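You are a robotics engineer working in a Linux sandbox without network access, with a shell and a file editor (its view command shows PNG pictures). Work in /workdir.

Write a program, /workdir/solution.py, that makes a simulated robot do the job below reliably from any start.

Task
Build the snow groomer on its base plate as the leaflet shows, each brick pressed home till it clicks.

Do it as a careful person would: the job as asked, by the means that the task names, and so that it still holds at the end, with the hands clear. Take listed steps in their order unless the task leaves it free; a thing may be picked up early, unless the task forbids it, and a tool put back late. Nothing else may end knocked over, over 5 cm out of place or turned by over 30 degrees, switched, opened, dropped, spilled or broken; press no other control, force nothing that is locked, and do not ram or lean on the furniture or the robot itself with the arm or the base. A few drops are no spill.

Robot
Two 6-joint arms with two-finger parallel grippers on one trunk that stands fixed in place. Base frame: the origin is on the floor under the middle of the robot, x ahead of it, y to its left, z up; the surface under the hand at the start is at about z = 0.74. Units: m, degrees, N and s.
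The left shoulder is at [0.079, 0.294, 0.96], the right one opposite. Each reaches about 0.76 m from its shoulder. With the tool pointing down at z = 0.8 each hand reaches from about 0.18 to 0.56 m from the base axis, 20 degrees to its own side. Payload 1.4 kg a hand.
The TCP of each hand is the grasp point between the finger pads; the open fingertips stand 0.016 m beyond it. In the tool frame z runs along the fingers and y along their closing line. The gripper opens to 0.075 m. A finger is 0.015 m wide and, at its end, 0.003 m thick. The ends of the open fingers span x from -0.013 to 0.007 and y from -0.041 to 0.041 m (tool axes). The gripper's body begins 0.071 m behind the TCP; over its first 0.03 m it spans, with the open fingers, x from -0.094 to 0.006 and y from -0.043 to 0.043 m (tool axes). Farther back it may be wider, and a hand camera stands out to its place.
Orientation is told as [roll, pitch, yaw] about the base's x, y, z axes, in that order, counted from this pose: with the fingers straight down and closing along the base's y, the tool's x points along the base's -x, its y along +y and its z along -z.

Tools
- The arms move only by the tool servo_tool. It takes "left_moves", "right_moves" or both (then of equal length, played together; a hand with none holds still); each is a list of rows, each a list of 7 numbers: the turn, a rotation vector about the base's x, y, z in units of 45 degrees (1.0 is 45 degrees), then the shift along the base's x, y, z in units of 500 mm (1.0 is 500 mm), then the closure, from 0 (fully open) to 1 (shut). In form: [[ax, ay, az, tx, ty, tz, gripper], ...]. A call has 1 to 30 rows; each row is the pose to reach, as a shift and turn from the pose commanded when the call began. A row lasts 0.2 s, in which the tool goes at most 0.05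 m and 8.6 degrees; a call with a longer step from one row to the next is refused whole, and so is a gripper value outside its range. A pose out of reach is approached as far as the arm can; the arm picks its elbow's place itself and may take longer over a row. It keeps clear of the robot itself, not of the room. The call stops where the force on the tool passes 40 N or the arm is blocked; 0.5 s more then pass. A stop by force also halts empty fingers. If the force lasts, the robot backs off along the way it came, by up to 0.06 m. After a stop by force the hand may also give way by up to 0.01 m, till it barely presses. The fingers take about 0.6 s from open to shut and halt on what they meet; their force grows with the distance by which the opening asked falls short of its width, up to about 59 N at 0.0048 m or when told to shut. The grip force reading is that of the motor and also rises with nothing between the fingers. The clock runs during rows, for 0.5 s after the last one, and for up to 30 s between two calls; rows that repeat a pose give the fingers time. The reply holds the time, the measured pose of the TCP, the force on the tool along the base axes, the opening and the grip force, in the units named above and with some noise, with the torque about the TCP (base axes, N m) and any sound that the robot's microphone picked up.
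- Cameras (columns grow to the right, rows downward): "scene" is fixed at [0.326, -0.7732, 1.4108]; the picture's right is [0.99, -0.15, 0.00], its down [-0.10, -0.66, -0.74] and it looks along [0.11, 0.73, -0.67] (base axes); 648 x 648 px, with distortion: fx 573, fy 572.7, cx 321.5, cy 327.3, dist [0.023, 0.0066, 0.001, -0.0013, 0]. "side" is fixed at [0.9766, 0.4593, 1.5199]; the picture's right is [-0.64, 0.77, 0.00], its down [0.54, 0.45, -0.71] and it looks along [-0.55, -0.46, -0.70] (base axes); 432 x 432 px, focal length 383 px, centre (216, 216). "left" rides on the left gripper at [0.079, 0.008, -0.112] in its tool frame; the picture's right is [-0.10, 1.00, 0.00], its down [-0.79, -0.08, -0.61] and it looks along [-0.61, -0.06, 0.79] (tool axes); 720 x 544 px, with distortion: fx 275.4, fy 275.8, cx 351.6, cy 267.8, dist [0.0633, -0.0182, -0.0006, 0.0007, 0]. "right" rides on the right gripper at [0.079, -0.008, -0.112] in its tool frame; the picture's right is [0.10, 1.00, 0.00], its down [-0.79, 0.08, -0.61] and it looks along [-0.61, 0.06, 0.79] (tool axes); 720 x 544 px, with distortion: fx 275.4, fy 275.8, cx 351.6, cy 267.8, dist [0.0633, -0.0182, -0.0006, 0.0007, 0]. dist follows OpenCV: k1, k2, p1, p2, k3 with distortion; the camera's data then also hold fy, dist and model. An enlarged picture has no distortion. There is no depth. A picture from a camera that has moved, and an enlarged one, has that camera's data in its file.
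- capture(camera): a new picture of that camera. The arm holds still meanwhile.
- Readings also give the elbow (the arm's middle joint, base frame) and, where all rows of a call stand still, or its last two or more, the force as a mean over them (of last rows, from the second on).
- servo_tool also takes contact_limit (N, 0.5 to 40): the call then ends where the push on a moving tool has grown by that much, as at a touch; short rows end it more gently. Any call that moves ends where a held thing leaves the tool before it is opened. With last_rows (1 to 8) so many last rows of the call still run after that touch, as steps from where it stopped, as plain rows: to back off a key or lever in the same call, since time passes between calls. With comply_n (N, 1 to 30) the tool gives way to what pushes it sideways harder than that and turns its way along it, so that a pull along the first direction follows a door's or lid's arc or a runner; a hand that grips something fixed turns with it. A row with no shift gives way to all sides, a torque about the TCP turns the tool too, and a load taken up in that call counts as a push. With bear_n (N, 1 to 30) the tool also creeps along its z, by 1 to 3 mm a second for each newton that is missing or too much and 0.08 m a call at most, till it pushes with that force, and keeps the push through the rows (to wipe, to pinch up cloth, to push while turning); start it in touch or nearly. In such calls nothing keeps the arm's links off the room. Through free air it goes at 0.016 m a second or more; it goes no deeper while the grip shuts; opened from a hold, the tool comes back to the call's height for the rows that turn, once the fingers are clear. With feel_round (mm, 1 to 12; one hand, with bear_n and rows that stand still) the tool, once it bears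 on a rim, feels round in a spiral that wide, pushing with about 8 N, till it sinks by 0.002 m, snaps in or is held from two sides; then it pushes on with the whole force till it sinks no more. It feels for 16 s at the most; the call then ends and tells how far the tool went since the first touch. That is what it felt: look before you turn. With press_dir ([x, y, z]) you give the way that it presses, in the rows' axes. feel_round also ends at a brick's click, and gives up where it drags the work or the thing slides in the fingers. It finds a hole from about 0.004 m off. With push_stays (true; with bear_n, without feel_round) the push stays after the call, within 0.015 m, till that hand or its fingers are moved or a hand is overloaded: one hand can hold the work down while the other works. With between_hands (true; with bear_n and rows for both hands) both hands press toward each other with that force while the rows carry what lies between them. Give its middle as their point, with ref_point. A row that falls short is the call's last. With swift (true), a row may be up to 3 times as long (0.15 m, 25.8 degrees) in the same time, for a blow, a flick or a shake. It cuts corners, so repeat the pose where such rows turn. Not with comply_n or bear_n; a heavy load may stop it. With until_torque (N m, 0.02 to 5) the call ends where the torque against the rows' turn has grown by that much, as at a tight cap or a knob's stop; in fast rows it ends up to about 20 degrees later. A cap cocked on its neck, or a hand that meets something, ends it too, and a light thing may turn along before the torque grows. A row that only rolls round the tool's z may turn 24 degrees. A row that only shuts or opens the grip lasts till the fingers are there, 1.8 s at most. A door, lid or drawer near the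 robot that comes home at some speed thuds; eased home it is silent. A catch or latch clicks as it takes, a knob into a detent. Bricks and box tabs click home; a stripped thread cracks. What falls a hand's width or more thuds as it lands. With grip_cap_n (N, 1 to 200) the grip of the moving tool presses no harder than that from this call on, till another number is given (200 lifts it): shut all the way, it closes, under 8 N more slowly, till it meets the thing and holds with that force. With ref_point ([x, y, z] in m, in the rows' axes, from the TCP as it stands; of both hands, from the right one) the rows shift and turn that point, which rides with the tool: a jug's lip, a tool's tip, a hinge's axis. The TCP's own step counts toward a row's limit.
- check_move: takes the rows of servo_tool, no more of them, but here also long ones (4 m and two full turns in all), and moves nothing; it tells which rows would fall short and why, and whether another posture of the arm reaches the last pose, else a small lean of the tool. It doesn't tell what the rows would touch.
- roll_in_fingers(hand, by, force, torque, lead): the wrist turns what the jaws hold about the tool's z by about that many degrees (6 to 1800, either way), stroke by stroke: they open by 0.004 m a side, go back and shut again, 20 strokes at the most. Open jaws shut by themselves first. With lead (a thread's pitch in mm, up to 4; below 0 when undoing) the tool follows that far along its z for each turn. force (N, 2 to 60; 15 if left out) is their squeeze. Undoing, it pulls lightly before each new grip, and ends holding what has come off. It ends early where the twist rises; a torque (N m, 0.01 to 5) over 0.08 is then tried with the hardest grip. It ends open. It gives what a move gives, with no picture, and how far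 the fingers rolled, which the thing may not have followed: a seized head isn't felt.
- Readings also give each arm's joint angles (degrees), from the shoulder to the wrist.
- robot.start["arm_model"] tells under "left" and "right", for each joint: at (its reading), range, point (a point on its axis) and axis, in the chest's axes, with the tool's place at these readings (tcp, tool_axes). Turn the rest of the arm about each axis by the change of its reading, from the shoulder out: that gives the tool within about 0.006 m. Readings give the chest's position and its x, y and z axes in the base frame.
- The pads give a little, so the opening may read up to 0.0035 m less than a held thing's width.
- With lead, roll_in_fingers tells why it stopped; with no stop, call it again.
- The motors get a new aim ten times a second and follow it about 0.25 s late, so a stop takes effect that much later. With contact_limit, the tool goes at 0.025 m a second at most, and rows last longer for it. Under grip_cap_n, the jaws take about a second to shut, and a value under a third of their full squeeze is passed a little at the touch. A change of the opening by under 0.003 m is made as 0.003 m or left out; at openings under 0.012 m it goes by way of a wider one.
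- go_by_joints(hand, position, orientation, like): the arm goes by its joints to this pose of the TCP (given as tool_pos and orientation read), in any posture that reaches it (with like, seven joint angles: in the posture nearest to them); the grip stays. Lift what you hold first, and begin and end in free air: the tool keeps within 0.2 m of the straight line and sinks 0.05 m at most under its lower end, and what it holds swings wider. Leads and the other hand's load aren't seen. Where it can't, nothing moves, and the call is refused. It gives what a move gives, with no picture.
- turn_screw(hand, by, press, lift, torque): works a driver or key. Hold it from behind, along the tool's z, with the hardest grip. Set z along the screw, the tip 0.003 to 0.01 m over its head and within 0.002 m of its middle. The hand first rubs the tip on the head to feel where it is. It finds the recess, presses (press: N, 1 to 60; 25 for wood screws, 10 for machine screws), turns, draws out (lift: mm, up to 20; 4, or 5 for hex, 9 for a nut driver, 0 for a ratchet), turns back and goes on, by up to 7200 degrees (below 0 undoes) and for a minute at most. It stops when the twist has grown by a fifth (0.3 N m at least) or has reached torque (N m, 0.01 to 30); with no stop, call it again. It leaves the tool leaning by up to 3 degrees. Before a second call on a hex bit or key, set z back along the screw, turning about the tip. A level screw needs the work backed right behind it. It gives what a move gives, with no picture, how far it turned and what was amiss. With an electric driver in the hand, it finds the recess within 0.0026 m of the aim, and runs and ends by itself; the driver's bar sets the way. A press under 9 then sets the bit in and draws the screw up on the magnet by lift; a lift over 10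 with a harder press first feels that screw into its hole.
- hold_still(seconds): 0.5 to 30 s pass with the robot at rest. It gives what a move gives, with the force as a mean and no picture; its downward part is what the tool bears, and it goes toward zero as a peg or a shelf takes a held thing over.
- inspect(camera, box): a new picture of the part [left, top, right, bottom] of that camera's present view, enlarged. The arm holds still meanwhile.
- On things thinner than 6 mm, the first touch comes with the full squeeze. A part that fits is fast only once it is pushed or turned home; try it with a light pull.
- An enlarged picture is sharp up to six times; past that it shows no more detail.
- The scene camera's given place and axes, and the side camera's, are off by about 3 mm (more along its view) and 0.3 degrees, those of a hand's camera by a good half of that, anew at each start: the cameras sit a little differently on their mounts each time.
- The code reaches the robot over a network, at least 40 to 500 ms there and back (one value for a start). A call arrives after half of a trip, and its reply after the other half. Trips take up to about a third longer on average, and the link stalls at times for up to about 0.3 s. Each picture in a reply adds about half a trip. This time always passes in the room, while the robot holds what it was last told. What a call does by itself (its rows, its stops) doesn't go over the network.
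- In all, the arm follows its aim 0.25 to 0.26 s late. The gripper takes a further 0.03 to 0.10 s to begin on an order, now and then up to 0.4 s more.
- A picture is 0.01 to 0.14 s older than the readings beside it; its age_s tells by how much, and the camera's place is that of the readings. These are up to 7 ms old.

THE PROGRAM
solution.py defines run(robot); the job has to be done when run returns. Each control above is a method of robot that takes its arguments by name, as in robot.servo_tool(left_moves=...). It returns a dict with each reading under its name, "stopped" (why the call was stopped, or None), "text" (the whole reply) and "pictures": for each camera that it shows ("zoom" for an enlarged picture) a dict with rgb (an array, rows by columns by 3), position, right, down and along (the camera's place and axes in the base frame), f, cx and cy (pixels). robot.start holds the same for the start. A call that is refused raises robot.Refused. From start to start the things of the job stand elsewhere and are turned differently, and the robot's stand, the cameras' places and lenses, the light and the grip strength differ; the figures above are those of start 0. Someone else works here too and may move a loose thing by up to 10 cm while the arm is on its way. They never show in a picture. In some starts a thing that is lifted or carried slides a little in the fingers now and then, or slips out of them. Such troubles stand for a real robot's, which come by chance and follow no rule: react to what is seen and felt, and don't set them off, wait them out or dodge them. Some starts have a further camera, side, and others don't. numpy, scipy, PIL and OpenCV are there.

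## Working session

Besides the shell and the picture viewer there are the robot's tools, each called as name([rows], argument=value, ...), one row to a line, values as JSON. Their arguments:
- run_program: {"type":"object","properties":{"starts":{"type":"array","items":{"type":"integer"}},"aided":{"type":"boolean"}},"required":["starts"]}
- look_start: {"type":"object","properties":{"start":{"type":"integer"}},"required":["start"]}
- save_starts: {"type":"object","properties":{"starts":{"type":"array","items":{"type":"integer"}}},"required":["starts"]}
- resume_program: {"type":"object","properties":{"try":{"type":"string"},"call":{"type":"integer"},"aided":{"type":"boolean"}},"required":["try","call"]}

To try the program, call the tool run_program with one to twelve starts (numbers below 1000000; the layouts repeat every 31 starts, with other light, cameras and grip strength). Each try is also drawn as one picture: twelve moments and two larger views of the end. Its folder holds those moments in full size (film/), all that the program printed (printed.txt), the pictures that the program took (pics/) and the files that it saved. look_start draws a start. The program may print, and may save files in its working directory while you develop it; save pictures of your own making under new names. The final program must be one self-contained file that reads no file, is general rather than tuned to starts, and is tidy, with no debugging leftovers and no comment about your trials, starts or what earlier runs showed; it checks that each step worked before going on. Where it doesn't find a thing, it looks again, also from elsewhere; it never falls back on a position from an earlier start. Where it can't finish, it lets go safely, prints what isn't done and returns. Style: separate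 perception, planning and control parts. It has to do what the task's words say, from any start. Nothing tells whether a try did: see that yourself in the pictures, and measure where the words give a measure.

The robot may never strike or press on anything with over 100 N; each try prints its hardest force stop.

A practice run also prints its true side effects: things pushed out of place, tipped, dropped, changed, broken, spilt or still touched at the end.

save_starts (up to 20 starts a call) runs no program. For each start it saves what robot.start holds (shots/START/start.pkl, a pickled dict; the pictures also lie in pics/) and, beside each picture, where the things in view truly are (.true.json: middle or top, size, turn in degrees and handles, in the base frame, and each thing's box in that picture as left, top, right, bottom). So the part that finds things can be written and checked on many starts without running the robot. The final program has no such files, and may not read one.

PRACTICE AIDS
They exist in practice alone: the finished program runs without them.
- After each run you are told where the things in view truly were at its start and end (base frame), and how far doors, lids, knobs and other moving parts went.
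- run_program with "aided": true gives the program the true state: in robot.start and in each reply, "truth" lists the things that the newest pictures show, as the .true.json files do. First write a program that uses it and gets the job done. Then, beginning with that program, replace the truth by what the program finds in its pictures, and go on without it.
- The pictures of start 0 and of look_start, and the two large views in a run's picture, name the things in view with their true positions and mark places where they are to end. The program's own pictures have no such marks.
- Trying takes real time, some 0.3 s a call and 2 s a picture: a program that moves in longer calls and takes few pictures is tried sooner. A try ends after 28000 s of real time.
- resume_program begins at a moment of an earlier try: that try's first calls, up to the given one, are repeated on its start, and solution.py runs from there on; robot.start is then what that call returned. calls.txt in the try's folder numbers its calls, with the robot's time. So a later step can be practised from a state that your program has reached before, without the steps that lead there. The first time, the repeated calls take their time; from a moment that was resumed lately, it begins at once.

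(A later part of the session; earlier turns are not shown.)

```bash
cd /workdir; cat src/d_survey.py
```

```text
# ======================================================================================
# Perception: finding things by their colour against the mat
# ======================================================================================

WORK_AREA = np.array([[0.15, -0.85], [0.95, 0.85]])     # least and greatest x and y that are looked at


def in_work_area(points):
    return ((points[..., :2] > WORK_AREA[0]) & (points[..., :2] < WORK_AREA[1])).all(-1)


def silhouette(view, points, grow=0):
    mask = np.zeros(view.valid.shape, np.uint8)
    if (apply(inv(view.pose), points)[:, 2] > 0.02).all():
        hull = cv2.convexHull(np.round(view.project(points)).astype(np.int32))
        cv2.fillConvexPoly(mask, hull, 1)
        if grow:
            cv2.polylines(mask, [hull], True, 1, 2 * int(np.ceil(grow)))
    return mask > 0


def morph(mask, operation, size):
    kernel = cv2.getStructuringElement(cv2.MORPH_ELLIPSE, (int(size) | 1,) * 2)
    return cv2.morphologyEx(mask.astype(np.uint8), operation, kernel) > 0


def regions(mask):
    """The connected parts of a mask, largest first."""
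    count, labels, stats, _ = cv2.connectedComponentsWithStats(mask.astype(np.uint8))
    return [labels == i for i in sorted(range(1, count), key=lambda i: -stats[i, 4])[:60] if stats[i, 4] >= 8]


def pixels_of(mask):
    return np.argwhere(mask)[:, ::-1].astype(float)


class Colours:
    """Sorts the pixels of a view by their tint, measured against the green of the mat."""

    def __init__(self, view, table, like=None):
        red, green, blue = np.moveaxis(view.log, 2, 0)
        tint, self.level = np.dstack([red - green, blue - green]), view.log.mean(2)
        grid = np.stack(np.meshgrid(*map(np.arange, view.size)), -1).astype(float)
        self.ground = view.onto_level(grid, table)
        self.open = (view.valid > 0) & in_work_area(self.ground) & ~view.hand_mask
        green = self.open & (tint[..., 0] < -0.03) & (abs(tint[..., 1] + 0.33) < 0.2) & (self.level > 3.8)
        if green.sum() > 5000:
            self.mat_tint, self.mat_level = np.median(tint[green], axis=0), np.median(self.level[green])
        else:
            self.mat_tint, self.mat_level = (like.mat_tint, like.mat_level) if like else ((-0.14, -0.29), 4.8)
        a, b = np.moveaxis(tint - self.mat_tint, 2, 0)
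        self.mat = self.open & (np.hypot(a, 0.8 * b) < 0.1) & (self.level > self.mat_level - 0.9)
        rest = self.open & ~self.mat
        self.kinds = {"blue": rest & (b - a > 0.27) & (a < 0.04), "red": rest & (a > 0.42) & (b > -0.2 * a),
                      "warm": rest & (a > 0.15) & (b < -0.2 * a - 0.1)}
        self.kinds["plain"] = rest & ~np.any(list(self.kinds.values()), axis=0)

    def within_mat(self):
        """The pixels inside the mat's outline; the table's rim beyond it is as warm as a yellow brick."""
        pieces = regions(morph(self.mat, cv2.MORPH_OPEN, 5))
        mask = np.zeros(self.mat.shape, np.uint8)
        if pieces:
            large = np.any([piece for piece in pieces if piece.sum() > 0.1 * pieces[0].sum()], axis=0)
            cv2.fillConvexPoly(mask, cv2.convexHull(pixels_of(large).astype(np.int32)), 1)
        return mask > 0


def fit_outline(view, shape, pose, mask):
    """Moves the pose till the shape's silhouette has the extent of the mask in all directions."""
    angles = np.arange(32) * np.pi / 16
    ways = np.array([np.cos(angles), np.sin(angles)])
    extent = (pixels_of(mask) @ ways).max(0) - 0.6      # blur spreads a patch
    per_mm = view.scale(pose[:3, 3]) / 1000

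    def misfit(x):
        drawn = (view.project(apply(pose @ twist(x), shape.outline)) @ ways).max(0)
        return np.r_[(drawn - extent) / per_mm, x / view.leeway]

    return pose @ twist(least_squares(misfit, np.zeros(6), x_scale=view.leeway, loss="cauchy", f_scale=2.5).x)


def miscoloured(view, colours, parts, pose):
    """The area, in studs, of blue that shows outside the model with this pose and of mat that shows inside it."""
    mask = covered(view, [(shape, pose @ place) for shape, place in parts], 0)
    wrong = morph(np.where(mask, colours.mat, colours.kinds["blue"]), cv2.MORPH_OPEN, 3)
    return wrong.sum() / (PITCH * view.scale(pose[:3, 3])) ** 2


def fit_model(view, parts, guesses, others=(), span=0.006):
    """The pose and score of the plate with what is built on it; the studs repeat, so their neighbours are tried."""
    colours = Colours(view, guesses[0][2, 3]) if span > 0.004 else None

    def weighed(pose):
        edges = Edges(view, parts, pose, others)
        evidence = ((edges.agreement(pose) - 0.3) * (1 + edges.on_body)).sum() if len(edges) else -np.inf
        return evidence - (60 * miscoloured(view, colours, parts, pose) if colours else 0), pose

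    poses = [search(view, parts, pose, [span, span, 0, 0, 0, 4 * span], FREE, others, step=0.002, tries=2)[0] for pose in guesses]
    fits = [weighed(pose) for pose in poses + [refine([view], parts, pose, FREE, others) for pose in guesses]]
    evidence, best = max(fits, key=lambda fit: fit[0])
    for _ in range(3 if colours else 0):
        fits = [weighed(refine([view], parts, best @ frame((u * PITCH, v * PITCH, 0)), FREE, others))
                for u, v in itertools.product((-1, 0, 1), repeat=2) if u or v]
        more, other = max(fits, key=lambda fit: fit[0])
        if more < evidence + 50:
            break
        evidence, best = more, other
    return best, match(view, parts, best, others)


def plate_guesses(view, colours, table, bridge):
    """Poses of the plate that the blue patches of a view suggest; gaps of `bridge` pixels don't part a patch."""
    blue = morph(colours.kinds["blue"], cv2.MORPH_OPEN, 3)
    for patch in regions(morph(blue, cv2.MORPH_CLOSE, bridge))[:4]:
        ground = view.onto_level(pixels_of(patch), table + THIN)
        centre, sides, angle = cv2.minAreaRect(ground[:, :2].astype(np.float32))
        if 0.13 < max(sides) < 0.29 and 0.08 < min(sides) < 0.2:
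            guess = upright(*centre, table, np.radians(angle + 90 * (sides[0] < sides[1])))
            yield fit_outline(view, BASE_PLATE, guess, patch)


def find_plate(camera, wide, world):
    """The pose of the plate that a wide view shows and the enlarged view that it was fitted in, or None."""
    colours, bridge = Colours(wide, world.table), 25 if world.built else 7
    for guess in plate_guesses(wide, colours, world.table, bridge):
        view = camera.look(apply(guess, BASE_PLATE.corners * 1.25), 160)
        close = plate_guesses(view, Colours(view, world.table, colours), world.table, bridge * view.f[0] / wide.f[0])
        guess = next(close, guess)
        ends = guess @ BASE_PLATE.turns
        if not world.built:
            ends = [min(ends, key=lambda end: 0 if world.plate is None else gap(end, world.plate)[1])]
        pose, score = max((fit_model(view, world.model(), [end]) for end in ends), key=lambda fit: fit[1])
        if score > 0.6:
            return pose, view


KINDS = {"red": "red", "yellow": "warm", "orange": "warm", "black": "plain", "grey": "plain", "white": "plain"}
SHADES = {"black": -1.33, "grey": -0.23, "white": 0.31}       # log brightness against the mat's


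@dataclass(eq=False)
class Find:
    """A brick seen in a view; `shade` tells black, grey and white ones of one shape apart."""
    shape: Shape
    pose: np.ndarray
    score: float
    shade: float


def covered(view, things, grow):
    """The pixels on which these things, given as (shape, pose), show."""
    mask = np.zeros(view.valid.shape, bool)
    for shape, pose in things:
        mask |= silhouette(view, apply(pose, shape.outline), grow * view.scale(pose[:3, 3]))
    return mask


def patches(view, colours, known, grow):
    """The patches on the mat that the known things don't account for, as (kind of colour, mask)."""
    taken, found = covered(view, known, grow), []
    calm = colours.mat | taken | view.hand_mask
    for kind in ("red", "warm", "plain"):
        for patch in regions(morph(colours.kinds[kind] & colours.within_mat & ~taken, cv2.MORPH_OPEN, 3)):
            ground = colours.ground[patch]
            per_mm = view.scale(ground.mean(0)) / 1000
            ring = morph(patch, cv2.MORPH_DILATE, 9 + 8 * per_mm) & ~morph(patch, cv2.MORPH_DILATE, 5)
            thick = cv2.distanceTransform(patch.astype(np.uint8), cv2.DIST_L2, 3).max() + 0.5
            if (80 < patch.sum() / per_mm ** 2 < 16000 and thick / per_mm > 3.5 and np.ptp(ground, axis=0).max() < 0.3
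                    and colours.mat[ring].mean() > 0.25 and calm[ring].mean() > 0.4):
                found.append((kind, patch))
    return found


def shade_of(view, colours, shape, pose):
    """How bright the brick is against the mat round it. A face may glare, so the darker parts count more."""
    body = silhouette(view, apply(pose, shape.corners * 0.92))
    ring = silhouette(view, apply(pose, shape.outline), 0.02 * view.scale(pose[:3, 3])) & colours.mat
    ground = np.percentile(colours.level[ring], 70) if ring.any() else colours.mat_level
    return np.percentile(colours.level[body], (10, 75)) @ (0.6, 0.4) - ground if body.any() else 0.0


def shades_in(view, bricks, table):
    """The shades of those bricks that a wide view shows whole, by brick."""
    colours, shades = Colours(view, table), {}
    for brick in bricks:
        pixels = view.project(apply(brick.pose, brick.shape.corners))
        if view.inside(pixels, 8).all() and view.at(colours.open, pixels).all():
            pose, score = search(view, alone(brick.shape), brick.pose, [0.014, 0.014, 0, 0, 0, 0], NEARBY, step=0.002, tries=2)
            if score > 0.35 and not is_gone(view, colours, brick.shape, pose):
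                shades[brick] = shade_of(view, colours, brick.shape, pose)
    return shades


def fit_patch(view, colours, patch, shapes, table, others):
    """The brick, of these shapes and standing on the table, that fits a patch best."""
    ground = view.onto_level(pixels_of(patch), table + BRICK / 2)
    middle, extent = ground.mean(0), np.linalg.norm(ground - ground.mean(0), axis=1).max()
    finds = []
    for shape in shapes:
        guess = upright(*view.onto_level(pixels_of(patch).mean(0), table + shape.height / 2)[:2], table, 0)
        span = np.clip(extent - shape.radius, 0.008, 0.03)
        whirl = 0 if len(shape.studs) == 1 else shape.period / 2
        pose, score = search(view, alone(shape), guess, [span, span, 0, 0, 0, whirl], ON_TABLE, others, step=0.002)
        mask = silhouette(view, apply(pose, shape.corners)) & colours.open
        if mask.any():
            score += 0.3 * (mask[patch].mean() - 1) - 0.8 * colours.mat[mask].mean()
            finds.append(Find(shape, pose, score, shade_of(view, colours, shape, pose)))
    return max(finds, key=lambda find: find.score, default=None)


def build_of(shape):
    return (KINDS[shape.colour], shape.form, shape.height, *shape.half)


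def alike(a, b):
    """Whether two shapes differ in nothing but their shade."""
    return build_of(a) == build_of(b)


def is_gone(view, colours, shape, pose):
    """Whether a view shows bare mat where the brick should be."""
    mask = silhouette(view, apply(pose, shape.corners))
    return mask.sum() > 20 and colours.mat[mask].mean() > 0.8


def find_bricks(camera, wide, colours, world, wanted):
    """The missing bricks that show in a wide view at places that are `wanted`; each is looked at closely."""
    shapes = world.missing()
    spots = [wide.onto_level(pixels_of(patch), world.table + BRICK / 2)
             for kind, patch in patches(wide, colours, world.things(), 0.009)
             if any(KINDS[shape.colour] == kind for shape in shapes) and wide.inside(pixels_of(patch), 2).all()]
    spots = sorted((spot for spot in spots if wanted(spot.mean(0))), key=lambda spot: np.linalg.norm(spot[0] - wide.eye))
    finds = []
    while spots:
        view = camera.look(spots[0], wide.scale(spots[0][0]) * 0.33)
        shown = [spot is spots[0] or view.inside(view.project(spot), 12).all() for spot in spots]
        middles = np.array([spot.mean(0) for spot, seen in zip(spots, shown) if seen])
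        spots = [spot for spot, seen in zip(spots, shown) if not seen]
        close, tried = Colours(view, world.table, colours), np.zeros(view.valid.shape, bool)
        for _ in range(3):
            known = world.things() + [(find.shape, find.pose) for find in finds]
            for kind, patch in patches(view, close, known, 0.004):
                middle = view.onto_level(pixels_of(patch).mean(0), world.table + BRICK / 2)
                if tried[patch].mean() < 0.9 and np.linalg.norm(middles - middle, axis=1).min() < 0.05:
                    fitting = {build_of(shape): shape for shape in shapes if KINDS[shape.colour] == kind}.values()
                    find = fit_patch(view, close, patch, fitting, world.table, known)
                    if find and find.score > 0.5:
                        finds.append(find)
                    else:
                        tried |= patch
    return finds


NEARBY = np.array([0.01, 0.01, 0.004, 0.015, 0.015, 0.2])
FALLEN = np.array([0.01, 0.01, 0.002, 0.1, 0.1, 0.2])
SEATED = np.array([0.0003, 0.0003, 0.0003, 0.003, 0.003, 0.003])
IN_FINGERS = np.array([0.002, 0.002, 0.002, 0.02, 0.02, 0.02])


def fit_near(view, shape, pose, span, others):
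    """The pose and score of a brick that is thought to lie within `span` of this pose."""
    whirl = 0 if len(shape.studs) == 1 else min(0.2, 15 * span)
    return search(view, alone(shape), pose, [span, span, 0, 0, 0, whirl], NEARBY, others)


def elsewhere(view, shape, pose, others):
    """Where a brick is if a view plainly shows that it doesn't have this pose, else None."""
    there = match(view, alone(shape), refine([view], alone(shape), pose, SEATED, others), others)
    better, score = search(view, alone(shape), pose, [0.006, 0.006, 0.004, 0, 0, 0.1], NEARBY, others, step=0.002)
    plausible = (better - pose)[2, 3] > -0.002 and np.linalg.norm((better - pose)[:2, 3]) > 0.001
    return better if plausible and score > max(there + 0.15, 0.45) else pose if max(there, score) < 0.15 else None


def fit_held(view, shape, held, sure):
    """The pose in the tool's frame and the score of a brick in the fingers; `sure` is the score that it last had."""
    pose = refine([view], alone(shape), view.tool @ held, IN_FINGERS)
    fits = [(pose, match(view, alone(shape), pose))]
    edges = Edges(view, alone(shape), pose)
    if fits[0][1] < sure - 0.08 and len(edges) > 10:
        grid = pose_grid(view.tool, [0.01, 0.003, 0.01, 0, 0.35, 0], [0.0015, 0.0015, 0.0015, 1, 0.07, 1]) @ held
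        for index in np.argsort(-edges.score(grid, 0.0008 * view.scale(pose[:3, 3]), most=200))[:12:3]:
            pose = refine([view], alone(shape), grid[index], 2 * IN_FINGERS, reaches=(7, 5, 3, 2, 1.5, 1.5))
            fits.append((pose, match(view, alone(shape), pose)))
    pose, score = max(fits, key=lambda fit: fit[1])
    return inv(view.tool) @ pose, score


def sits_as_before(view, shape, held):
    """Whether the edges of a brick in the fingers still show where they did."""
    pose = view.tool @ held
    edges = Edges(view, alone(shape), pose)
    fitted = refine([view], alone(shape), pose, IN_FINGERS)
    if len(edges) < 10 or edges.score(fitted) < 0.45:
        return False
    moved = edges.slopes(pose) @ untwist(inv(pose) @ fitted)
    return np.sqrt(np.mean(moved ** 2)) < max(1.0, 0.0002 * view.scale(pose[:3, 3]))


def find_strays(view, shape, last, world):
    """Where a brick that fell from this pose seems to be, best first."""
    things, finds, tinted = world.things(), [], Colours(view, world.table).kinds[KINDS[shape.colour]]
    for drop in np.arange(0, last[2, 3] - world.table + 0.003, 0.005):
        pose, score = search(view, alone(shape), raised(last, -drop), [0.024, 0.024, 0, 0, 0, 0.3], FALLEN, things, step=0.002)
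        mask = silhouette(view, apply(pose, shape.corners))
        if score > 0.5 and tinted[mask].mean() > 0.5:
            finds.append(Find(shape, pose, score, 0))
    return sorted(finds, key=lambda find: -find.score)
```

```bash
cd /workdir; cat src/e_calib.py src/f_plan.py
```

```text
# ======================================================================================
# Perception: where the hands truly are
# ======================================================================================

class ArmModel:
    """How a hand and its camera differ from the motor readings.

    The values are the joints' offsets, their sag, the camera's mount, and the TCP's error in a middle posture.
    The last is small, since the readings are zeroed there."""

    USUAL = np.r_[np.radians([0, -0.2, 0.6, 0, 0, 0, 0.6, 0, 0.7]), np.zeros(9)]
    SPREAD = np.r_[np.radians([0.6, 0.4, 0.6, 3.5, 2.5, 2.5, 0.3, 0.5, 0.4]), [0.002] * 3, [0.003] * 3, [0.0015] * 3]
    STRAIGHT = np.radians(12)       # the least bend of the elbow

    def __init__(self, kinematics, mount):
        self.kinematics, self.mount, self.base = kinematics, mount, kinematics.base
        self.middle = kinematics.inverse(frame((self.base[0] + 0.35, self.base[1], TABLE + 0.15), TOOL_DOWN))
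        self.adopt(self.USUAL)
        self.leeway = np.array([0.05, 0.05, 0.03, 0.1, 0.1, 0.2])
        self.tips = None        # the middle between the fingertips in the camera's frame

    def adopt(self, values):
        self.values, forward = values, self.kinematics.forward
        self.shift = values[15:] - (forward(self.middle + self.offsets(self.middle)) - forward(self.middle))[:3, 3]
        self.true_mount = self.mount @ twist(values[9:15])

    def offsets(self, q):
        """True joint angles less read ones."""
        upper, fore, hand = np.moveaxis(np.sin(np.cumsum((q - self.kinematics.zero)[..., 1:4], -1)), -1, 0)
        sag = np.stack([0 * hand, upper + 0.6 * fore - 1.2, fore - 0.9, hand, 0 * hand, 0 * hand], -1)
        return self.values[:6] + sag * np.r_[0, self.values[6:9], 0, 0]

    def shift_at(self, azimuth, bend):
        """It is the joints that make the shift, so it differs toward a stretched elbow."""
        out, link, half = outward(azimuth), self.kinematics.upper, np.maximum(bend, self.STRAIGHT) / 2
        along = out @ self.shift
        made = 2 * link * (np.cos(half - along / (2 * link * np.sin(half))) - np.cos(half))
        return self.shift + out * (made - along)[..., None]

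    def forward(self, q):
        """The true pose of the tool at these readings."""
        q = q + self.offsets(q)
        azimuth, _, bend = (q - self.kinematics.zero)[:3]
        return shifted(self.kinematics.forward(q), self.shift_at(azimuth, bend))

    def correction(self, q):
        """Takes the read tool pose at these joint angles to the true one."""
        return self.forward(q) @ inv(self.kinematics.forward(q))

    def solve(self, pose):
        """For a true pose or a stack of them: the readings, the true joint angles and the bend left in the elbow."""
        kinematics = self.kinematics
        true = kinematics.inverse(pose)
        azimuth, _, bend = np.moveaxis((true - kinematics.zero)[..., :3], -1, 0)
        left = np.sqrt(np.maximum(bend ** 2 + 8 * (outward(azimuth) @ self.shift) / kinematics.upper, 0))
        q = kinematics.inverse(shifted(pose, -self.shift_at(azimuth, (bend + left) / 2)))
        return q - self.offsets(q - self.offsets(q)), true, np.minimum(bend, left)

    def joints(self, pose):
        """The readings that go with a true pose or a stack of them; NaN where out of reach."""
        return self.solve(pose)[0]

    def margin(self, pose):
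        """How far, in degrees, the pose is from a joint's end or a stretched elbow."""
        read, true, bend = self.solve(pose)
        room = np.minimum(np.minimum(read, true) - self.kinematics.low, self.kinematics.high - np.maximum(read, true))
        return np.nan_to_num(np.degrees(np.minimum(room.min(-1), bend - self.STRAIGHT)), nan=-90.0)


def finger_corner(view, guess):
    """The pixel of a finger's corner, or None unless it stands out as a dark wedge against plain ground."""
    grey = cv2.getRectSubPix(view.rgb.mean(2).astype(np.float32), (41, 41), tuple(guess))
    patch = cv2.resize(grey, None, fx=5, fy=5, interpolation=cv2.INTER_CUBIC)
    finger, ground = np.percentile(patch[150:], 10), np.median(patch[:100])
    dark = regions(patch < (finger + ground) / 2)
    if not dark or ground < 1.5 * finger:
        return None
    column, row = pixels_of(dark[0]).T
    corner = np.array([column[row < row.min() + 12].mean(), row.min()])
    distance = np.linalg.norm(np.stack(np.meshgrid(*[np.arange(205)] * 2), -1) - corner, axis=2)
    around = patch[(distance < 35) & ~morph(dark[0], cv2.MORPH_DILATE, 21)]
    if abs(corner - 102).max() > 50 or not 0.24 < dark[0][distance < 35].mean() < 0.36:
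        return None
    return guess + (corner - 102) / 5 if np.percentile(around, 97) < 1.35 * np.percentile(around, 3) else None


def find_fingertips(views, mount, opening):
    """The middle between the open fingers' corners in the camera's frame, or None."""
    lens, across, rays = views[0], np.array([0, (opening + FINGER[0, 3]) / 2, 0]), []
    for side in (-1, 1):
        guess = lens.pixels(apply(inv(mount), FINGER_POINT + side * across))
        corners = [c for c in (finger_corner(view, guess) for view in views) if c is not None]
        if not corners:
            return None
        rays.append(np.r_[(np.median(corners, axis=0) - lens.c) / lens.f, 1])
    depths = np.linalg.lstsq(np.c_[-rays[0], rays[1]], 2 * across @ mount[:3, :3], rcond=None)[0]
    middle = depths @ rays / 2
    return middle if np.linalg.norm(apply(mount, middle) - FINGER_POINT) < 0.012 else None


@dataclass
class Sighting:
    """The base plate's pose in a hand camera's frame, with the arm's readings at that moment."""
    model: ArmModel
    q: np.ndarray
    read: np.ndarray
    plate: np.ndarray

    def seen(self):
        return self.model.correction(self.q) @ self.read @ self.model.true_mount @ self.plate


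def scatter(sightings, plate):
    """How far from that pose the worst quarter of the sightings put the plate."""
    return np.percentile([gap(s.seen(), plate)[0] for s in sightings], 75)


def calibrate(sightings):
    """Fits the arms' errors so that all sightings show one level plate, and returns its pose."""
    arms = list(dict.fromkeys(s.model for s in sightings))

    def unpack(x):
        for arm, values in zip(arms, x[4:].reshape(len(arms), -1)):
            arm.adopt(values)
        return upright(*x[:4])

    def misfit(x):
        plate = unpack(x)
        terms = [(arm.values - arm.USUAL) / arm.SPREAD for arm in arms] + [[(plate[2, 3] - TABLE) / 0.01]]
        for s in sightings:
            shift = 0.0007 + 0.002 * np.linalg.norm(s.plate[:3, 3])
            terms.append(untwist(inv(plate) @ s.seen()) / np.r_[[shift] * 3, [0.004] * 3])
        for arm in arms:
            if arm.tips is not None:
                terms.append((apply(arm.true_mount, arm.tips) - FINGER_POINT) / 0.0002)
        return np.concatenate(terms)

    guess = sightings[0].seen()
    start = np.concatenate([[*guess[:2, 3], TABLE, yaw_of(guess)]] + [arm.values for arm in arms])
    return unpack(least_squares(misfit, start, x_scale=0.003, loss="soft_l1", f_scale=2.0, max_nfev=25).x)


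# ======================================================================================
# Planning: what is where, and how much room it leaves
# ======================================================================================

@dataclass(eq=False)
class Brick:
    shape: Shape
    pose: np.ndarray
    shades: list = field(default_factory=list)
    astray: bool = False        # it doesn't stand upright on the mat


class Mat:
    """The part of the table that has been seen to be bare mat, with the holes that things make filled in."""

    CELL = 0.005

    def __init__(self):
        axes = [np.arange(low, high, self.CELL) for low, high in WORK_AREA.T]
        self.cells = np.stack(np.meshgrid(*axes, indexing="ij"), -1)
        self.seen = np.zeros(self.cells.shape[:2], bool)
        self.inset = np.zeros(self.seen.shape)

    def add(self, view, colours, table):
        points = np.dstack([self.cells, np.full(self.seen.shape, table)])
        pixels = view.project(points)
        self.seen |= morph(view.inside(pixels) & view.at(colours.mat, pixels), cv2.MORPH_OPEN, 3)
        whole = morph(np.pad(self.seen, 40), cv2.MORPH_CLOSE, 0.17 / self.CELL)
        self.inset = cv2.distanceTransform(whole.astype(np.uint8), cv2.DIST_L2, 5)[40:-40, 40:-40] * self.CELL

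    def depth(self, points):
        """How far inside the mat's edge the points are."""
        index = np.round((points[..., :2] - WORK_AREA[0]) / self.CELL).astype(int).clip(0, np.array(self.seen.shape) - 1)
        return self.inset[index[..., 0], index[..., 1]]


class World:
    """What the robot knows of the table and the things on it."""

    def __init__(self):
        self.table, self.mat = TABLE, Mat()
        self.plate, self.plate_lost = None, False
        self.loose, self.built, self.in_hand = [], [], None
        self.dropped = []       # bricks that got away, with the poses that they last had

    def model(self, without=None):
        """The plate and what is built on it, in the plate's frame."""
        return alone(BASE_PLATE) + [(seat.shape, seat.pose) for seat in self.built if seat is not without]

    def bricks(self, without=None):
        return [(brick.shape, brick.pose) for brick in self.loose if brick is not without]

    def things(self, without=None):
        model = [] if self.plate is None else [(shape, self.plate @ pose) for shape, pose in self.model(without)]
        return model + self.bricks(without)

    def to_build(self):
        return [seat for seat in LEAFLET if seat not in self.built]

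    def missing(self):
        """The shapes that are still needed and whose places aren't known."""
        shapes = [seat.shape for seat in self.to_build()]
        for brick in filter(None, self.loose + [self.in_hand]):
            shapes.remove(brick.shape)
        return shapes

    def add(self, finds):
        """Takes in the finds that stand for missing bricks, best first."""
        for find in sorted(finds, key=lambda find: -find.score):
            fitting = [shape for shape in self.missing() if alike(shape, find.shape)]
            if fitting and all(gap(brick.pose, find.pose)[0] > 0.014 for brick in self.loose):
                self.loose.append(Brick(fitting[0], self.level(find.pose), [find.shade]))
        self.name_by_shade()

    def lookalikes(self):
        """The loose bricks that only their shade tells apart."""
        return [brick for brick in self.loose if alike(brick.shape, GREY_2X4)]

    def name_by_shade(self):
        bricks = self.lookalikes()
        shapes = [shape for shape in self.missing() + [brick.shape for brick in bricks] if alike(shape, GREY_2X4)]
        if bricks:
            misfit = np.subtract.outer([np.median(b.shades) for b in bricks], [SHADES[s.colour] for s in shapes]) ** 2
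            for i, j in zip(*linear_sum_assignment(misfit * [[min(len(b.shades), 5)] for b in bricks])):
                bricks[i].shape = shapes[j]

    def level(self, pose):
        """The pose as it must be for a thing that stands on the table."""
        return upright(*pose[:2, 3], self.table, yaw_of(pose))

    def bears(self, shape, pose):
        """Whether a brick with this pose would rest on the table or on something that stands there."""
        points = apply(pose, shape.points[shape.on_body])
        return -0.003 < max(Blocks(self.things()).lift(points, 1e-4), self.table - points[:, 2].min()) < 0.007

    def place(self, brick, pose):
        """Notes where a brick lies."""
        corners = apply(inv(self.plate) @ pose, brick.shape.corners)
        brick.astray = tilt_of(pose) > 0.12 or (abs(corners[:, :2]) < BASE_PLATE.half - 0.003).all(1).any()
        brick.pose = pose if brick.astray else self.level(pose)


class Blocks:
    """Upright boxes that stand for things, two for each: one for its body and one for its studs."""

    def __init__(self, things):
        rows = []
        for shape, pose in things:
            if tilt_of(pose) < 0.08:
                low, high = shape.studs.min(0), shape.studs.max(0)
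                x, y, top = apply(pose, (low + high) / 2)
                rows.append([*pose[:2, 3], yaw_of(pose), *shape.half, top])
                rows.append([x, y, yaw_of(pose), *((high - low)[:2] / 2 + STUD_RADIUS), top + STUD_HEIGHT])
            else:
                points = apply(pose, shape.outline)
                centre, sides, angle = cv2.minAreaRect(points[:, :2].astype(np.float32))
                rows += [[*centre, np.radians(angle), sides[0] / 2, sides[1] / 2, points[:, 2].max()]] * 2
        rows = np.array(rows).reshape(-1, 6)
        self.centre, self.yaw, self.half, self.top = rows[:, :2], rows[:, 2], rows[:, 3:5], rows[:, 5]

    def beside(self, points):
        """The level distance from each point to each box."""
        x, y = np.moveaxis(points[..., None, :2] - self.centre, -1, 0)
        cos, sin = np.cos(self.yaw), np.sin(self.yaw)
        return np.hypot(np.maximum(abs(x * cos + y * sin) - self.half[:, 0], 0),
                        np.maximum(abs(y * cos - x * sin) - self.half[:, 1], 0))

    def room(self, points):
        """The distance, sideways or upward, from each point to each box."""
        return np.maximum(self.beside(points), points[..., 2:] - self.top)

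    def lift(self, points, aside):
        """How far the points have to rise to be over every box that is within `aside` of them."""
        return np.where(self.beside(points) < aside, self.top - points[:, 2:], -1).max(initial=-1)


@functools.lru_cache(None)
def footing(shape):
    """Points all round the underside of a shape."""
    return shape.points[shape.on_body & (shape.points[:, 2] < 0.001)][::2]


def route(arm, start, goal, points, world, over):
    """Poses that take the hand up, across and down; `points` ride with the tool and pass over all things."""
    ends = arm.joints(np.array([start, goal]))
    if np.isnan(ends).any():
        return [goal]
    count = 1 + int(max(gap(start, goal)[0] / 0.025, np.degrees(abs(ends[1] - ends[0]).max()) / 6))
    blocks, poses, needed = Blocks(world.things()), [], world.table + BRICK + STUD_HEIGHT + over
    for share in np.linspace(0, 1, count + 1):
        pose = arm.forward(ends[0] + share * (ends[1] - ends[0]))
        pose[2, 3] = start[2, 3] + share * (goal - start)[2, 3]
        swept = apply(pose, points)
        poses.append((pose, swept[:, 2].min()))
        needed = max(needed, swept[:, 2].min() + blocks.lift(swept, 0.02) + over)
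    across = [within_reach(arm, raised(pose, max(0, needed - lowest))) for pose, lowest in poses]
    return across[:1] + across + across[-1:] + [goal]


def within_reach(arm, pose):
    """The pose itself, or the nearest one toward the arm's base that the arm reaches."""
    inward = unit(np.r_[arm.base - pose[:2, 3], 0])
    for distance in np.arange(0, 0.05, 0.004):
        if arm.margin(shifted(pose, inward * distance)) > 0:
            return shifted(pose, inward * distance)
    return pose


def stance(arm, azimuth, radius, height, tilt, spin=0):
    """A tool pose given round the arm's base; angles in degrees."""
    azimuth, tilt, spin = np.radians([azimuth, tilt, spin])
    position = np.r_[arm.base + radius * np.array([np.cos(azimuth), np.sin(azimuth)]), TABLE + height]
    return frame(position, tool_rotation(azimuth, tilt) @ turn(UP * spin))


def calibration_poses(arm, plate, count):
    """Poses of widely differing joint angles from which the hand's camera has a clear view of the plate."""
    inward = -np.sign(arm.base[1])
    poses = np.array([stance(arm, inward * azimuth, *rest) for azimuth in (-25, 0, 20, 40)
                      for rest in itertools.product((0.22, 0.33, 0.44), (0.14, 0.24), (-15, 5, 25, 45), range(-90, 91, 30))])
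    corners, good = apply(plate, BASE_PLATE.corners), []
    for pose in poses[arm.margin(poses) > 10]:
        camera = pose @ arm.true_mount
        x, y, z = apply(inv(camera), corners).T
        sight = camera[:3, 3] - plate[:3, 3]
        if (z > 0.05).all() and (abs(x / z) < 1.0).all() and (abs(y / z + 0.5) < 0.33).all() \
                and unit(sight)[2] > 0.4 and apply(pose, HAND)[:, 2].min() > TABLE + 0.12:
            good.append(pose)
    if not good:
        return []
    joints = arm.joints(np.array(good)) * [1, 1, 1, 1, 1, 0.4]
    chosen = [int(np.argmin([np.linalg.norm((pose - plate)[:3, 3]) for pose in good]))]
    while len(chosen) < min(count, len(good)):
        chosen.append(int(np.linalg.norm(joints[:, None] - joints[chosen], axis=2).min(1).argmax()))
    return [good[i] for i in sorted(chosen, key=lambda i: joints[i, 5])]
```

```bash
cd /workdir; cat src/g_grasps.py
```

```text
# ======================================================================================
# Planning: how to hold a brick
# ======================================================================================

TILTS = (-30, -20, -10, 0, 10, 20, 30, 35, 40, 45, 50, 55)
PAD = box_points((-0.0075, 0, TIP - 0.03), (0.007, 0, TIP), 0.001)
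STUD_PAIR = PITCH + 2 * STUD_RADIUS


@dataclass(eq=False)
class Grasp:
    pose: np.ndarray            # the tool in the brick's frame once the fingers are shut
    approach: np.ndarray        # the same before they shut; a brick that is taken askew turns in them
    width: float
    opening: float
    cost: float
    pressing: float             # the further cost of pressing the brick home with it
    touch: bool                 # the fingertips are set down on a face before they shut

    @property
    def bearing(self):
        return tuple(np.round(self.approach[:3, :3], 2).flat)

    @property
    def release(self):
        return min(self.opening, self.width + 0.006)


def finger_pose(tilt, low, top):
    """The tool with its lowest corner at `low` and the part of its pads below `top` centred on the origin."""
    rotation = tool_rotation(0, np.radians(tilt))
    pad = PAD @ rotation.T
    z = low - pad[:, 2].min()
    return frame((-pad[pad[:, 2] + z <= top, 0].mean(), 0, z), rotation)


def make_grasp(heading, place, tilt, low, top, width, spare, cost, pressing, touch, skew=0):
    centre, fingers = upright(0, 0, 0, heading) @ frame((*place, 0)), finger_pose(tilt, low, top)
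    opening = min(OPEN, width / np.cos(skew) + 0.02 * abs(np.tan(skew)) + spare)
    pressing += 0.5 * (tilt / 10) ** 2 + 3 * (abs(tilt) > 20) if abs(tilt) <= 30 else np.inf
    return Grasp(centre @ fingers, centre @ upright(0, 0, 0, skew) @ fingers, width, opening,
                 cost + (tilt / 40) ** 2, pressing, touch)


def far_grasps(shape, heading, length, width, top):
    """Grasps for a brick at the end of the arm's reach: by its near end, or askew."""
    cost, least = 0.5 * (width > 0.05) + (top < shape.height), 0.003 if top > LIP else 0.0015
    tall = top > LIP and (shape.form != "slope" or np.cos(heading) > 0.5)
    for tilt, low in [(45, least), (50, least), (53, least)] + ([(56, 0.009)] if tall else []):
        tips = apply(finger_pose(tilt, low, top), PAD)
        ahead = tips[tips[:, 2] <= top, 0].max()
        end = 0.006 if shape.form == "round" else 0.012 - length / 2
        yield make_grasp(heading, (end - ahead, 0), tilt, low, top, width, 0.02, cost + 1.2, np.inf, False)
        for skew in np.radians([-30, -15, 15, 30]) if width < 0.05 and shape.form != "round" else ():
            along = min(0, end + width / 2 * abs(np.tan(skew)) + 0.003 - ahead)
            yield make_grasp(heading, (along, 0), tilt, low, top, width, 0.014, cost + 2 + 4 * abs(skew), np.inf, False, skew)


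def side_grasps(shape):
    for heading in np.arange(0, 2 * np.pi - 0.01, np.pi / (6 if shape.form == "round" else 2)):
        lengthwise = abs(np.cos(heading)) > 0.5
        length, width = 2 * (shape.half if lengthwise else shape.half[::-1])
        top = LIP if shape.form == "slope" and not lengthwise else shape.height
        if width > OPEN - 0.008:
            continue
        ends = [0] + [side * (length / 2 - 0.012) for side in (-1, 1) if length > 0.05]
        for tilt, low, along, spare in itertools.product(TILTS, (0.004, 0.0085) if top > LIP else (0.0015,), ends, (0.02, 0.01)):
            cost = 0.4 * (spare < 0.015) + 0.5 * (width > 0.05) + 0.2 * (low > 0.005) + 20 * abs(along) + (top < shape.height)
            pressing = np.inf if along or top < shape.height else 0
            yield make_grasp(heading, (along, 0), tilt, low, top, width, spare, cost, pressing, False)
        yield from far_grasps(shape, heading, length, width, top)


def stud_grasps(shape):
    """Grasps across two rows of studs: upright fingers span two studs of each row, tilted ones take one."""
    for heading in np.arange(4) * np.pi / 2:
        studs = np.round(apply(upright(0, 0, 0, -heading), shape.studs)[:, :2], 4)
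        columns, rows = np.unique(studs[:, 0]), np.unique(studs[:, 1])
        for tilt in TILTS:
            stops = columns if abs(tilt) > 10 else (columns[1:] + columns[:-1]) / 2
            for place in itertools.product(stops, (rows[1:] + rows[:-1]) / 2):
                off = np.linalg.norm(place)
                if shape is BASE_PLATE or off < 0.02:
                    yield make_grasp(heading, place, tilt, shape.height, shape.height + STUD_HEIGHT, STUD_PAIR, 0.004,
                                     1.5 + 10 * off + 2 * (len(rows) > 2), 0 if off < 0.001 else np.inf, True)


def pinches(shape):
    """Grasps by the nearest stud alone, which reach farthest of all."""
    for heading, tilt in itertools.product(np.radians(np.arange(0, 360, 15)), (53, 56.5, 59.5)):
        stud = min(apply(upright(0, 0, 0, -heading), shape.studs)[:, :2], key=lambda stud: stud[0])
        yield make_grasp(heading, stud, tilt, shape.height, shape.height + STUD_HEIGHT, 2 * STUD_RADIUS, 0.0045, 8, np.inf, True)


@functools.lru_cache(None)
def grasps_of(shape):
    found = [] if shape is BASE_PLATE else [*side_grasps(shape), *pinches(shape)]
    found += stud_grasps(shape) if shape in (BASE_PLATE, RED_2X6, RED_PLATE) else ()
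    return [grasp for grasp in found if apply(grasp.pose, HAND)[:, 2].min() > 0.008]


@functools.lru_cache(None)
def pokes_at(seat):
    """Ways to press on a built brick, in the plate's frame, with a fingertip on each of two studs.

    Fingers that are as far apart as the studs can't wedge between them."""
    studs, top = seat.shape.studs[:, :2], seat.shape.height + STUD_HEIGHT
    pairs = [(a, b) for a, b in itertools.permutations(studs, 2) if np.linalg.norm(a - b) < 1.1 * PITCH]
    pokes, opening = [], (PITCH - FINGER[0, 3]) * bool(pairs)
    for a, b in pairs or [(way, -way) for way in outward(np.arange(4) * np.pi / 2)[:, :2]]:
        spot = seat.pose @ upright(*(a + b) / 2, 0, np.arctan2(*(b - a)[::-1]) + np.pi / 2)
        for tilt in (-10, 0, 10, 20, 30):
            pose = spot @ finger_pose(tilt, top, top + 0.002)
            pokes.append(Grasp(pose, pose, opening, opening, (tilt / 20) ** 2, 0, True))
    return pokes


def reach_margin(arm, poses):
    """How far these poses, and those a little over them, are from the ends of the arm's reach."""
    return np.minimum(arm.margin(poses), arm.margin(raised(poses, 0.04)))


def reach_cost(arm, poses):
    margin = reach_margin(arm, poses)
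    return np.where(margin > 3.5, (np.maximum(18 - margin, 0) / 8) ** 2, np.inf)


def spare_room(blocks, pose, grasp, opening):
    """For each thing, how much more room it leaves the hand than that needs; the need grows away from the tips."""
    points = hand_points(grasp.width, opening)
    need = 0.001 + 0.05 * (TIP - points[:, 2:])
    room = blocks.room(apply(raised(pose, 0.0015 * grasp.touch), points)) - need
    return room.min(0).reshape(-1, 2).min(1)


def crowding(spare):
    return float(((0.01 - spare.clip(0, 0.01)) / 0.01).max(initial=0) ** 2) * 2


@functools.lru_cache(None)
def built_before(seat):
    return Blocks(alone(BASE_PLATE) + [(s.shape, s.pose) for s in LEAFLET[:LEAFLET.index(seat)]])


@functools.lru_cache(None)
def seat_grasps(seat):
    """The grasps that can press a brick home at this seat, as (grasp, the brick's place on the plate, cost)."""
    found = []
    for grasp in grasps_of(seat.shape):
        for place in seat.pose @ seat.shape.turns if np.isfinite(grasp.pressing) else ():
            spare = spare_room(built_before(seat), place @ grasp.pose, grasp, grasp.release).min()
            if spare > 0:
                found.append((grasp, place, grasp.pressing + 0.7 * (1 - min(spare / 0.002, 1))))
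    return found


def one_per_bearing(options, bearing, cost):
    """The cheapest of the options for each bearing, cheapest first."""
    best = {}
    for option in sorted(options, key=cost):
        best.setdefault(bearing(option), option)
    return list(best.values())


# ======================================================================================
# Planning: what to do next
# ======================================================================================

RELAY = 3.0     # the cost of setting a brick down and taking it up again


@dataclass(eq=False)
class Hold:
    """A way to take a thing; the bricks in `blockers` have to be moved first."""
    cost: float
    arm: ArmModel
    grasp: Grasp
    blockers: list = field(default_factory=list)


@dataclass
class Step:
    """Take the brick to the goal: a pose on the table or, with a seat, on the plate. With no brick, drag the plate."""
    cost: float
    hold: Hold
    brick: Brick
    goal: np.ndarray
    seat: Seat = None


def cheapest(steps):
    return min(filter(None, steps), key=lambda step: step.cost, default=None)


def plate_path(start, goal, count):
    """Poses from the start to one goal or to each of a stack of them."""
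    goal = np.asarray(goal)[..., None, :, :]
    share = np.linspace(0, 1, count)
    yaw = yaw_of(start) + share * wrap(np.arctan2(goal[..., 1, 0], goal[..., 0, 0]) - yaw_of(start))
    return level_poses(start[:3, 3] + share[:, None] * (goal - start)[..., :3, 3], yaw)


def level_poses(positions, yaws):
    positions, yaws = np.broadcast_arrays(positions, np.asarray(yaws)[..., None])
    poses = np.zeros(positions.shape[:-1] + (4, 4))
    poses[..., 0, 0] = poses[..., 1, 1] = np.cos(yaws[..., 0])
    poses[..., 1, 0], poses[..., 0, 1] = np.sin(yaws[..., 0]), -np.sin(yaws[..., 0])
    poses[..., :3, 3], poses[..., 2, 2], poses[..., 3, 3] = positions, 1, 1
    return poses


def carried(poses, points):
    """The points as they lie for each pose of a stack."""
    return points @ np.swapaxes(poses[..., :3, :3], -1, -2) + poses[..., None, :3, 3]


class Planner:
    """Chooses the next step: bring the plate within reach, clear a brick away, bring one nearer or build it in."""

    YAWS = np.radians(np.arange(0, 360, 15))

    def __init__(self, arms, world):
        self.arms, self.world = arms, world
        self.site = None        # where the plate is to be dragged
        self.arrived = False    # it has been there
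        self.shunned = {}       # further costs of bearings that failed, by (arm, shape, bearing)
        self.bad_spots = NO_POINTS    # where a brick couldn't be set down

    def shun(self, step):
        key = (step.hold.arm, step.brick and step.brick.shape, step.hold.grasp.bearing)
        self.shunned[key] = self.shunned.get(key, 0) + 1.0

    def next_step(self):
        """The next step, or None if there is no way on."""
        step = None
        if self.site is not None and (self.at_site() or not self.arrived):
            step = self.step_for_site()
        if step is None:
            self.site, self.arrived = self.choose_site(), False
            step = None if self.site is None else self.step_for_site()
        return step

    def at_site(self):
        return (gap(self.site, self.world.plate) < (0.015, 0.15)).all()

    def step_for_site(self):
        world = self.world
        for brick in world.loose:
            if brick.astray:
                return self.unblocked(self.clear(brick))
        if not self.at_site():
            return self.toward_site()
        self.site, self.arrived = world.plate, True
        seat = world.to_build()[0]
        steps = [self.fetch(brick, seat) for brick in world.loose if brick.shape is seat.shape]
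        return self.unblocked(cheapest(steps))

    def spots(self, step):
        axes = [np.arange(low, high, step) for low, high in WORK_AREA.T]
        return np.stack(np.meshgrid(*axes, [self.world.table], indexing="ij"), -1).reshape(-1, 3)

    def distance(self, points):
        """From the nearest arm's base."""
        return np.min([np.linalg.norm(points[..., :2] - arm.base, axis=-1) for arm in self.arms], axis=0)

    # ---- the plate

    def building_cost(self, plates):
        total = np.zeros(len(plates))
        for seat in self.world.to_build():
            alive, best = np.flatnonzero(np.isfinite(total)), np.full(len(plates), np.inf)
            options = [option for option in seat_grasps(seat) if np.allclose(option[1], seat.pose)]
            for grasp, place, cost in one_per_bearing(options, lambda o: o[0].bearing, lambda o: o[0].cost + o[2]):
                for arm in self.arms:
                    near = alive[(np.linalg.norm(plates[alive, :2, 3] - arm.base, axis=1) < 0.62)
                                 & (best[alive] > grasp.cost + cost)]
                    best[near] = np.minimum(best[near], grasp.cost + cost + reach_cost(arm, plates[near] @ place @ grasp.pose))
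            total += best
        return total

    def in_the_way(self, sites):
        """For each site, which loose bricks the plate would come too near on its way there."""
        paths, found = plate_path(self.world.plate, sites, 7), []
        for brick in self.world.loose:
            points = apply(brick.pose, brick.shape.corners[::1 + 3 * (brick.shape.form == "round")])
            local = (np.r_[points, [points.mean(0)]] - paths[..., None, :3, 3]) @ paths[..., :3, :3]
            apart = np.linalg.norm((abs(local[..., :2]) - BASE_PLATE.half).clip(0), axis=-1).min(-1)
            found.append(apart.min(-1) < np.minimum(0.02, apart[..., 0] - 0.003))
        return np.array(found, bool).reshape(-1, len(sites)).T

    def choose_site(self):
        """The pose of the plate that weighs easy building best against the work of getting it there."""
        plate, spots = self.world.plate, self.spots(0.02)
        spots = spots[(np.linalg.norm(spots - plate[:3, 3], axis=1) < 0.35) & (self.distance(spots) < 0.56)
                      & (self.world.mat.depth(spots) > BASE_PLATE.half[1])]
        sites = level_poses(spots[:, None], self.YAWS).reshape(-1, 4, 4)
        sites = sites[abs(wrap(np.arctan2(sites[:, 1, 0], sites[:, 0, 0]) - yaw_of(plate))) < np.radians(95)]
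        depth = self.world.mat.depth(carried(plate_path(plate, sites, 7), footing(BASE_PLATE)[::8])).min(-1)
        sites = np.r_[[plate], sites[(depth[:, -1] > 0.012) & (depth.min(1) >= np.minimum(0.01, depth[:, 0] - 0.004))]]
        swing = np.linalg.norm((sites - plate)[:, :3, 0], axis=1)
        cost = 10 * np.linalg.norm((sites - plate)[:, :3, 3], axis=1) + swing + 0.6 * RELAY * self.in_the_way(sites).sum(1)
        cost[1:] += RELAY
        ends = [np.eye(4)] + [upright(0, 0, 0, np.pi)] * (not self.world.built)
        costs = np.array([cost + self.building_cost(sites @ end) for end in ends])
        end, index = np.unravel_index(costs.argmin(), costs.shape)
        self.world.plate = plate @ ends[end]
        return sites[index] @ ends[end] if np.isfinite(costs.min()) else None

    def swept(self):
        """Points that the plate will pass over."""
        points = box_points((*-BASE_PLATE.half, 0), (*BASE_PLATE.half, 0), 0.025)
        return carried(plate_path(self.world.plate, self.site, 7), points).reshape(-1, 3)

    def toward_site(self):
        world = self.world
        bricks = list(itertools.compress(world.loose, self.in_the_way(self.site[None])[0]))
        if bricks:
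            return self.unblocked(cheapest(map(self.clear, bricks)))
        path, grasps, options = plate_path(world.plate, self.site, 9), grasps_of(BASE_PLATE), []
        for arm in self.arms:
            costs = np.maximum.accumulate(reach_cost(arm, path @ np.array([g.pose for g in grasps])[:, None]), axis=1)
            for grasp, cost in zip(grasps, costs):
                last = np.isfinite(cost).sum() - 1
                if last > 1:
                    options.append((cost[last] + grasp.cost + 3 * (len(path) - 1 - last)
                                    + self.shunned.get((arm, None, grasp.bearing), 0), arm, grasp, last))
        built, loose = Blocks(world.model()[1:]), Blocks(world.bricks())
        for cost, arm, grasp, last in sorted(options, key=lambda option: option[0]):
            if spare_room(built, grasp.pose, grasp, grasp.opening).min(initial=1) > 0.003 and all(
                    spare_room(loose, pose @ grasp.pose, grasp, grasp.opening).min(initial=1) > 0.003 for pose in path[:last + 1]):
                return Step(cost, Hold(cost, arm, grasp), None, path[last])

    # ---- the bricks

    def obstacles(self, brick):
        """Blocks for all other things, and a function that turns the room among them into a cost and blockers."""
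        blocks, others = Blocks(self.world.things(brick)), [b for b in self.world.loose if b is not brick]
        fixed = len(self.world.model())

        def judge(pose, grasp, opening, among=slice(None)):
            spare = spare_room(blocks, pose, grasp, opening)
            blockers = list(itertools.compress(others, spare[fixed:] < 0.001))
            if spare[:fixed][among].min(initial=1) < 0:
                return np.inf, []
            return crowding(np.r_[spare[:fixed][among], spare[fixed:]]) + 1.5 * RELAY * len(blockers), blockers

        return blocks, judge

    def holds(self, brick):
        grasps, judge, found = grasps_of(brick.shape), self.obstacles(brick)[1], []
        poses = brick.pose @ np.array([grasp.approach for grasp in grasps])
        for arm in self.arms:
            for grasp, pose, cost in zip(grasps, poses, reach_cost(arm, poses)):
                if np.isfinite(cost):
                    more, blockers = judge(pose, grasp, grasp.opening)
                    cost += more + grasp.cost + self.shunned.get((arm, brick.shape, grasp.bearing), 0)
                    found += [Hold(cost, arm, grasp, blockers)] * bool(np.isfinite(cost))
        return found

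    def seatings(self, seat):
        """The ways to press a brick home with the plate at its site: (cost, place) by (arm, grasp)."""
        options, found = seat_grasps(seat), {}
        poses = self.site @ np.array([place @ grasp.pose for grasp, place, _ in options])
        for arm in self.arms:
            for (grasp, place, cost), more in zip(options, reach_cost(arm, poses)):
                if cost + more < found.get((arm, grasp), [np.inf])[0]:
                    found[arm, grasp] = cost + more, place
        return found

    def fetch(self, brick, seat):
        """The brick's next step on its way to the seat."""
        holds, seatings, steps = self.holds(brick), self.seatings(seat), []
        judge = self.obstacles(brick)[1]
        for hold in holds:
            if (hold.arm, hold.grasp) in seatings:
                cost, place = seatings[hold.arm, hold.grasp]
                more, blockers = judge(self.site @ place @ hold.grasp.pose, hold.grasp, hold.grasp.release, slice(0))
                both = Hold(hold.cost, hold.arm, hold.grasp, hold.blockers + blockers)
                steps.append(Step(hold.cost + cost + more, both, brick, place, seat))
        if min([step.cost for step in steps], default=np.inf) > RELAY:
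            steps.append(self.relay(brick, holds, seatings, NO_POINTS))
        return cheapest(steps)

    def clear(self, brick, keep_out=NO_POINTS, holds=None):
        """A step that takes the brick off the plate's way and the given points, to where it is handy later."""
        seat = next(seat for seat in self.world.to_build() if seat.shape is brick.shape)
        return self.relay(brick, holds or self.holds(brick), self.seatings(seat), keep_out, haste=0.3)

    def unblocked(self, step, keep_out=NO_POINTS, depth=3):
        """The step itself, or one that moves a brick that is in its way."""
        if not step or not step.hold.blockers:
            return step
        grasp, poses = step.hold.grasp, [step.brick.pose] + ([self.site @ step.goal] if step.seat else [])
        points = np.vstack([apply(pose @ grasp.approach, hand_points(grasp.width, grasp.opening)) for pose in poses])
        keep_out = np.r_[keep_out, points[points[:, 2] < self.world.table + 0.045]]
        steps = [self.clear(brick, keep_out) for brick in step.hold.blockers] if depth else []
        return self.unblocked(cheapest(steps), keep_out, depth - 1)

    def free_spots(self, brick, blocks, keep_out):
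        """Spots on the mat with room for the brick, and what their crowding costs."""
        spots = self.spots(0.02)
        spots = spots[(self.world.mat.depth(spots) > brick.shape.radius + 0.012) & (self.distance(spots) < 0.6)]
        taken = np.r_[keep_out, self.bad_spots, self.swept()]
        apart = np.minimum(blocks.beside(spots).min(1),
                           np.linalg.norm(spots[:, None, :2] - taken[:, :2], axis=2).min(1) - 0.015) - brick.shape.radius
        free = apart > 0.012
        return spots[free], 2 * (1 - np.minimum(apart[free] / 0.045, 1)) ** 2

    def relay(self, brick, holds, seatings, keep_out, haste=1.0):
        """The best step that sets the brick down elsewhere; `haste` weighs how handy it then lies for its seat."""
        blocks, judge = self.obstacles(brick)
        spots, crowded = self.free_spots(brick, blocks, keep_out)
        poses = level_poses(spots[:, None], self.YAWS).reshape(-1, 4, 4)
        finals = one_per_bearing(seatings, lambda key: (key[0], key[1].bearing), lambda key: seatings[key][0] + key[1].cost)
        if not len(poses) or not finals:
            return None
        onward = 2.5 * RELAY + 40 * np.maximum(np.linalg.norm(poses[:, :2, 3] - finals[0][0].base, axis=1) - 0.42, 0)
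        after = np.full(len(poses), -1)
        for index, (arm, grasp) in enumerate(finals[:40]):
            least = seatings[arm, grasp][0] + grasp.cost
            near = np.flatnonzero((np.linalg.norm(poses[:, :2, 3] - arm.base, axis=1) < 0.62) & (onward > least))
            cost = least + reach_cost(arm, poses[near] @ grasp.pose)
            after[near[cost < onward[near]]] = index
            onward[near] = np.minimum(onward[near], cost)
        base = RELAY + haste * onward + np.repeat(crowded, len(self.YAWS)) + 2 * np.linalg.norm((poses - brick.pose)[:, :2, 3], axis=1)
        best = None
        for hold in one_per_bearing(holds, lambda h: (h.arm, h.grasp.bearing), lambda h: h.cost)[:30]:
            near = np.flatnonzero((np.linalg.norm(poses[:, :2, 3] - hold.arm.base, axis=1) < 0.62)
                                  & (base + hold.cost < (best.cost if best else np.inf)))
            costs = base[near] + hold.cost + reach_cost(hold.arm, poses[near] @ hold.grasp.pose)
            for cost, index in sorted(zip(costs, near))[:40]:
                if cost >= (best.cost if best else np.inf):
                    break
                more, blockers = judge(poses[index] @ hold.grasp.pose, hold.grasp, hold.grasp.opening)
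                if after[index] >= 0:
                    grasp = finals[after[index]][1]
                    more += haste * judge(poses[index] @ grasp.pose, grasp, grasp.opening)[0]
                if not blockers and cost + more < (best.cost if best else np.inf):
                    best = Step(cost + more, hold, brick, poses[index])
        return best

    def set_aside(self, brick, hold):
        """A step that sets down the brick that is in a hand."""
        if self.site is None:
            self.site = self.choose_site()
        return None if self.site is None else self.clear(brick, holds=[hold])

    def tamps(self, seat):
        """The best ways to press on a built brick near its middle and toward each of its sides."""
        blocks, plate = Blocks(self.world.things(seat)), self.world.plate
        free = [poke for poke in pokes_at(seat) if spare_room(blocks, plate @ poke.pose, poke, poke.opening).min() > 0]
        holds = [Hold(poke.cost + reach_cost(arm, plate @ poke.pose), arm, poke) for poke in free for arm in self.arms]
        holds, found = [hold for hold in holds if np.isfinite(hold.cost)], []
        for spot in apply(seat.pose, np.c_[[[0, 0], [1, 0], [-1, 0], [0, 1], [0, -1]] * seat.shape.half, [0] * 5]):
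            best = min(holds, default=None,
                       key=lambda hold: hold.cost + 300 * np.linalg.norm(apply(hold.grasp.pose, [0, 0, TIP])[:2] - spot[:2]))
            found += [best] * (best is not None and best not in found)
        return found
```

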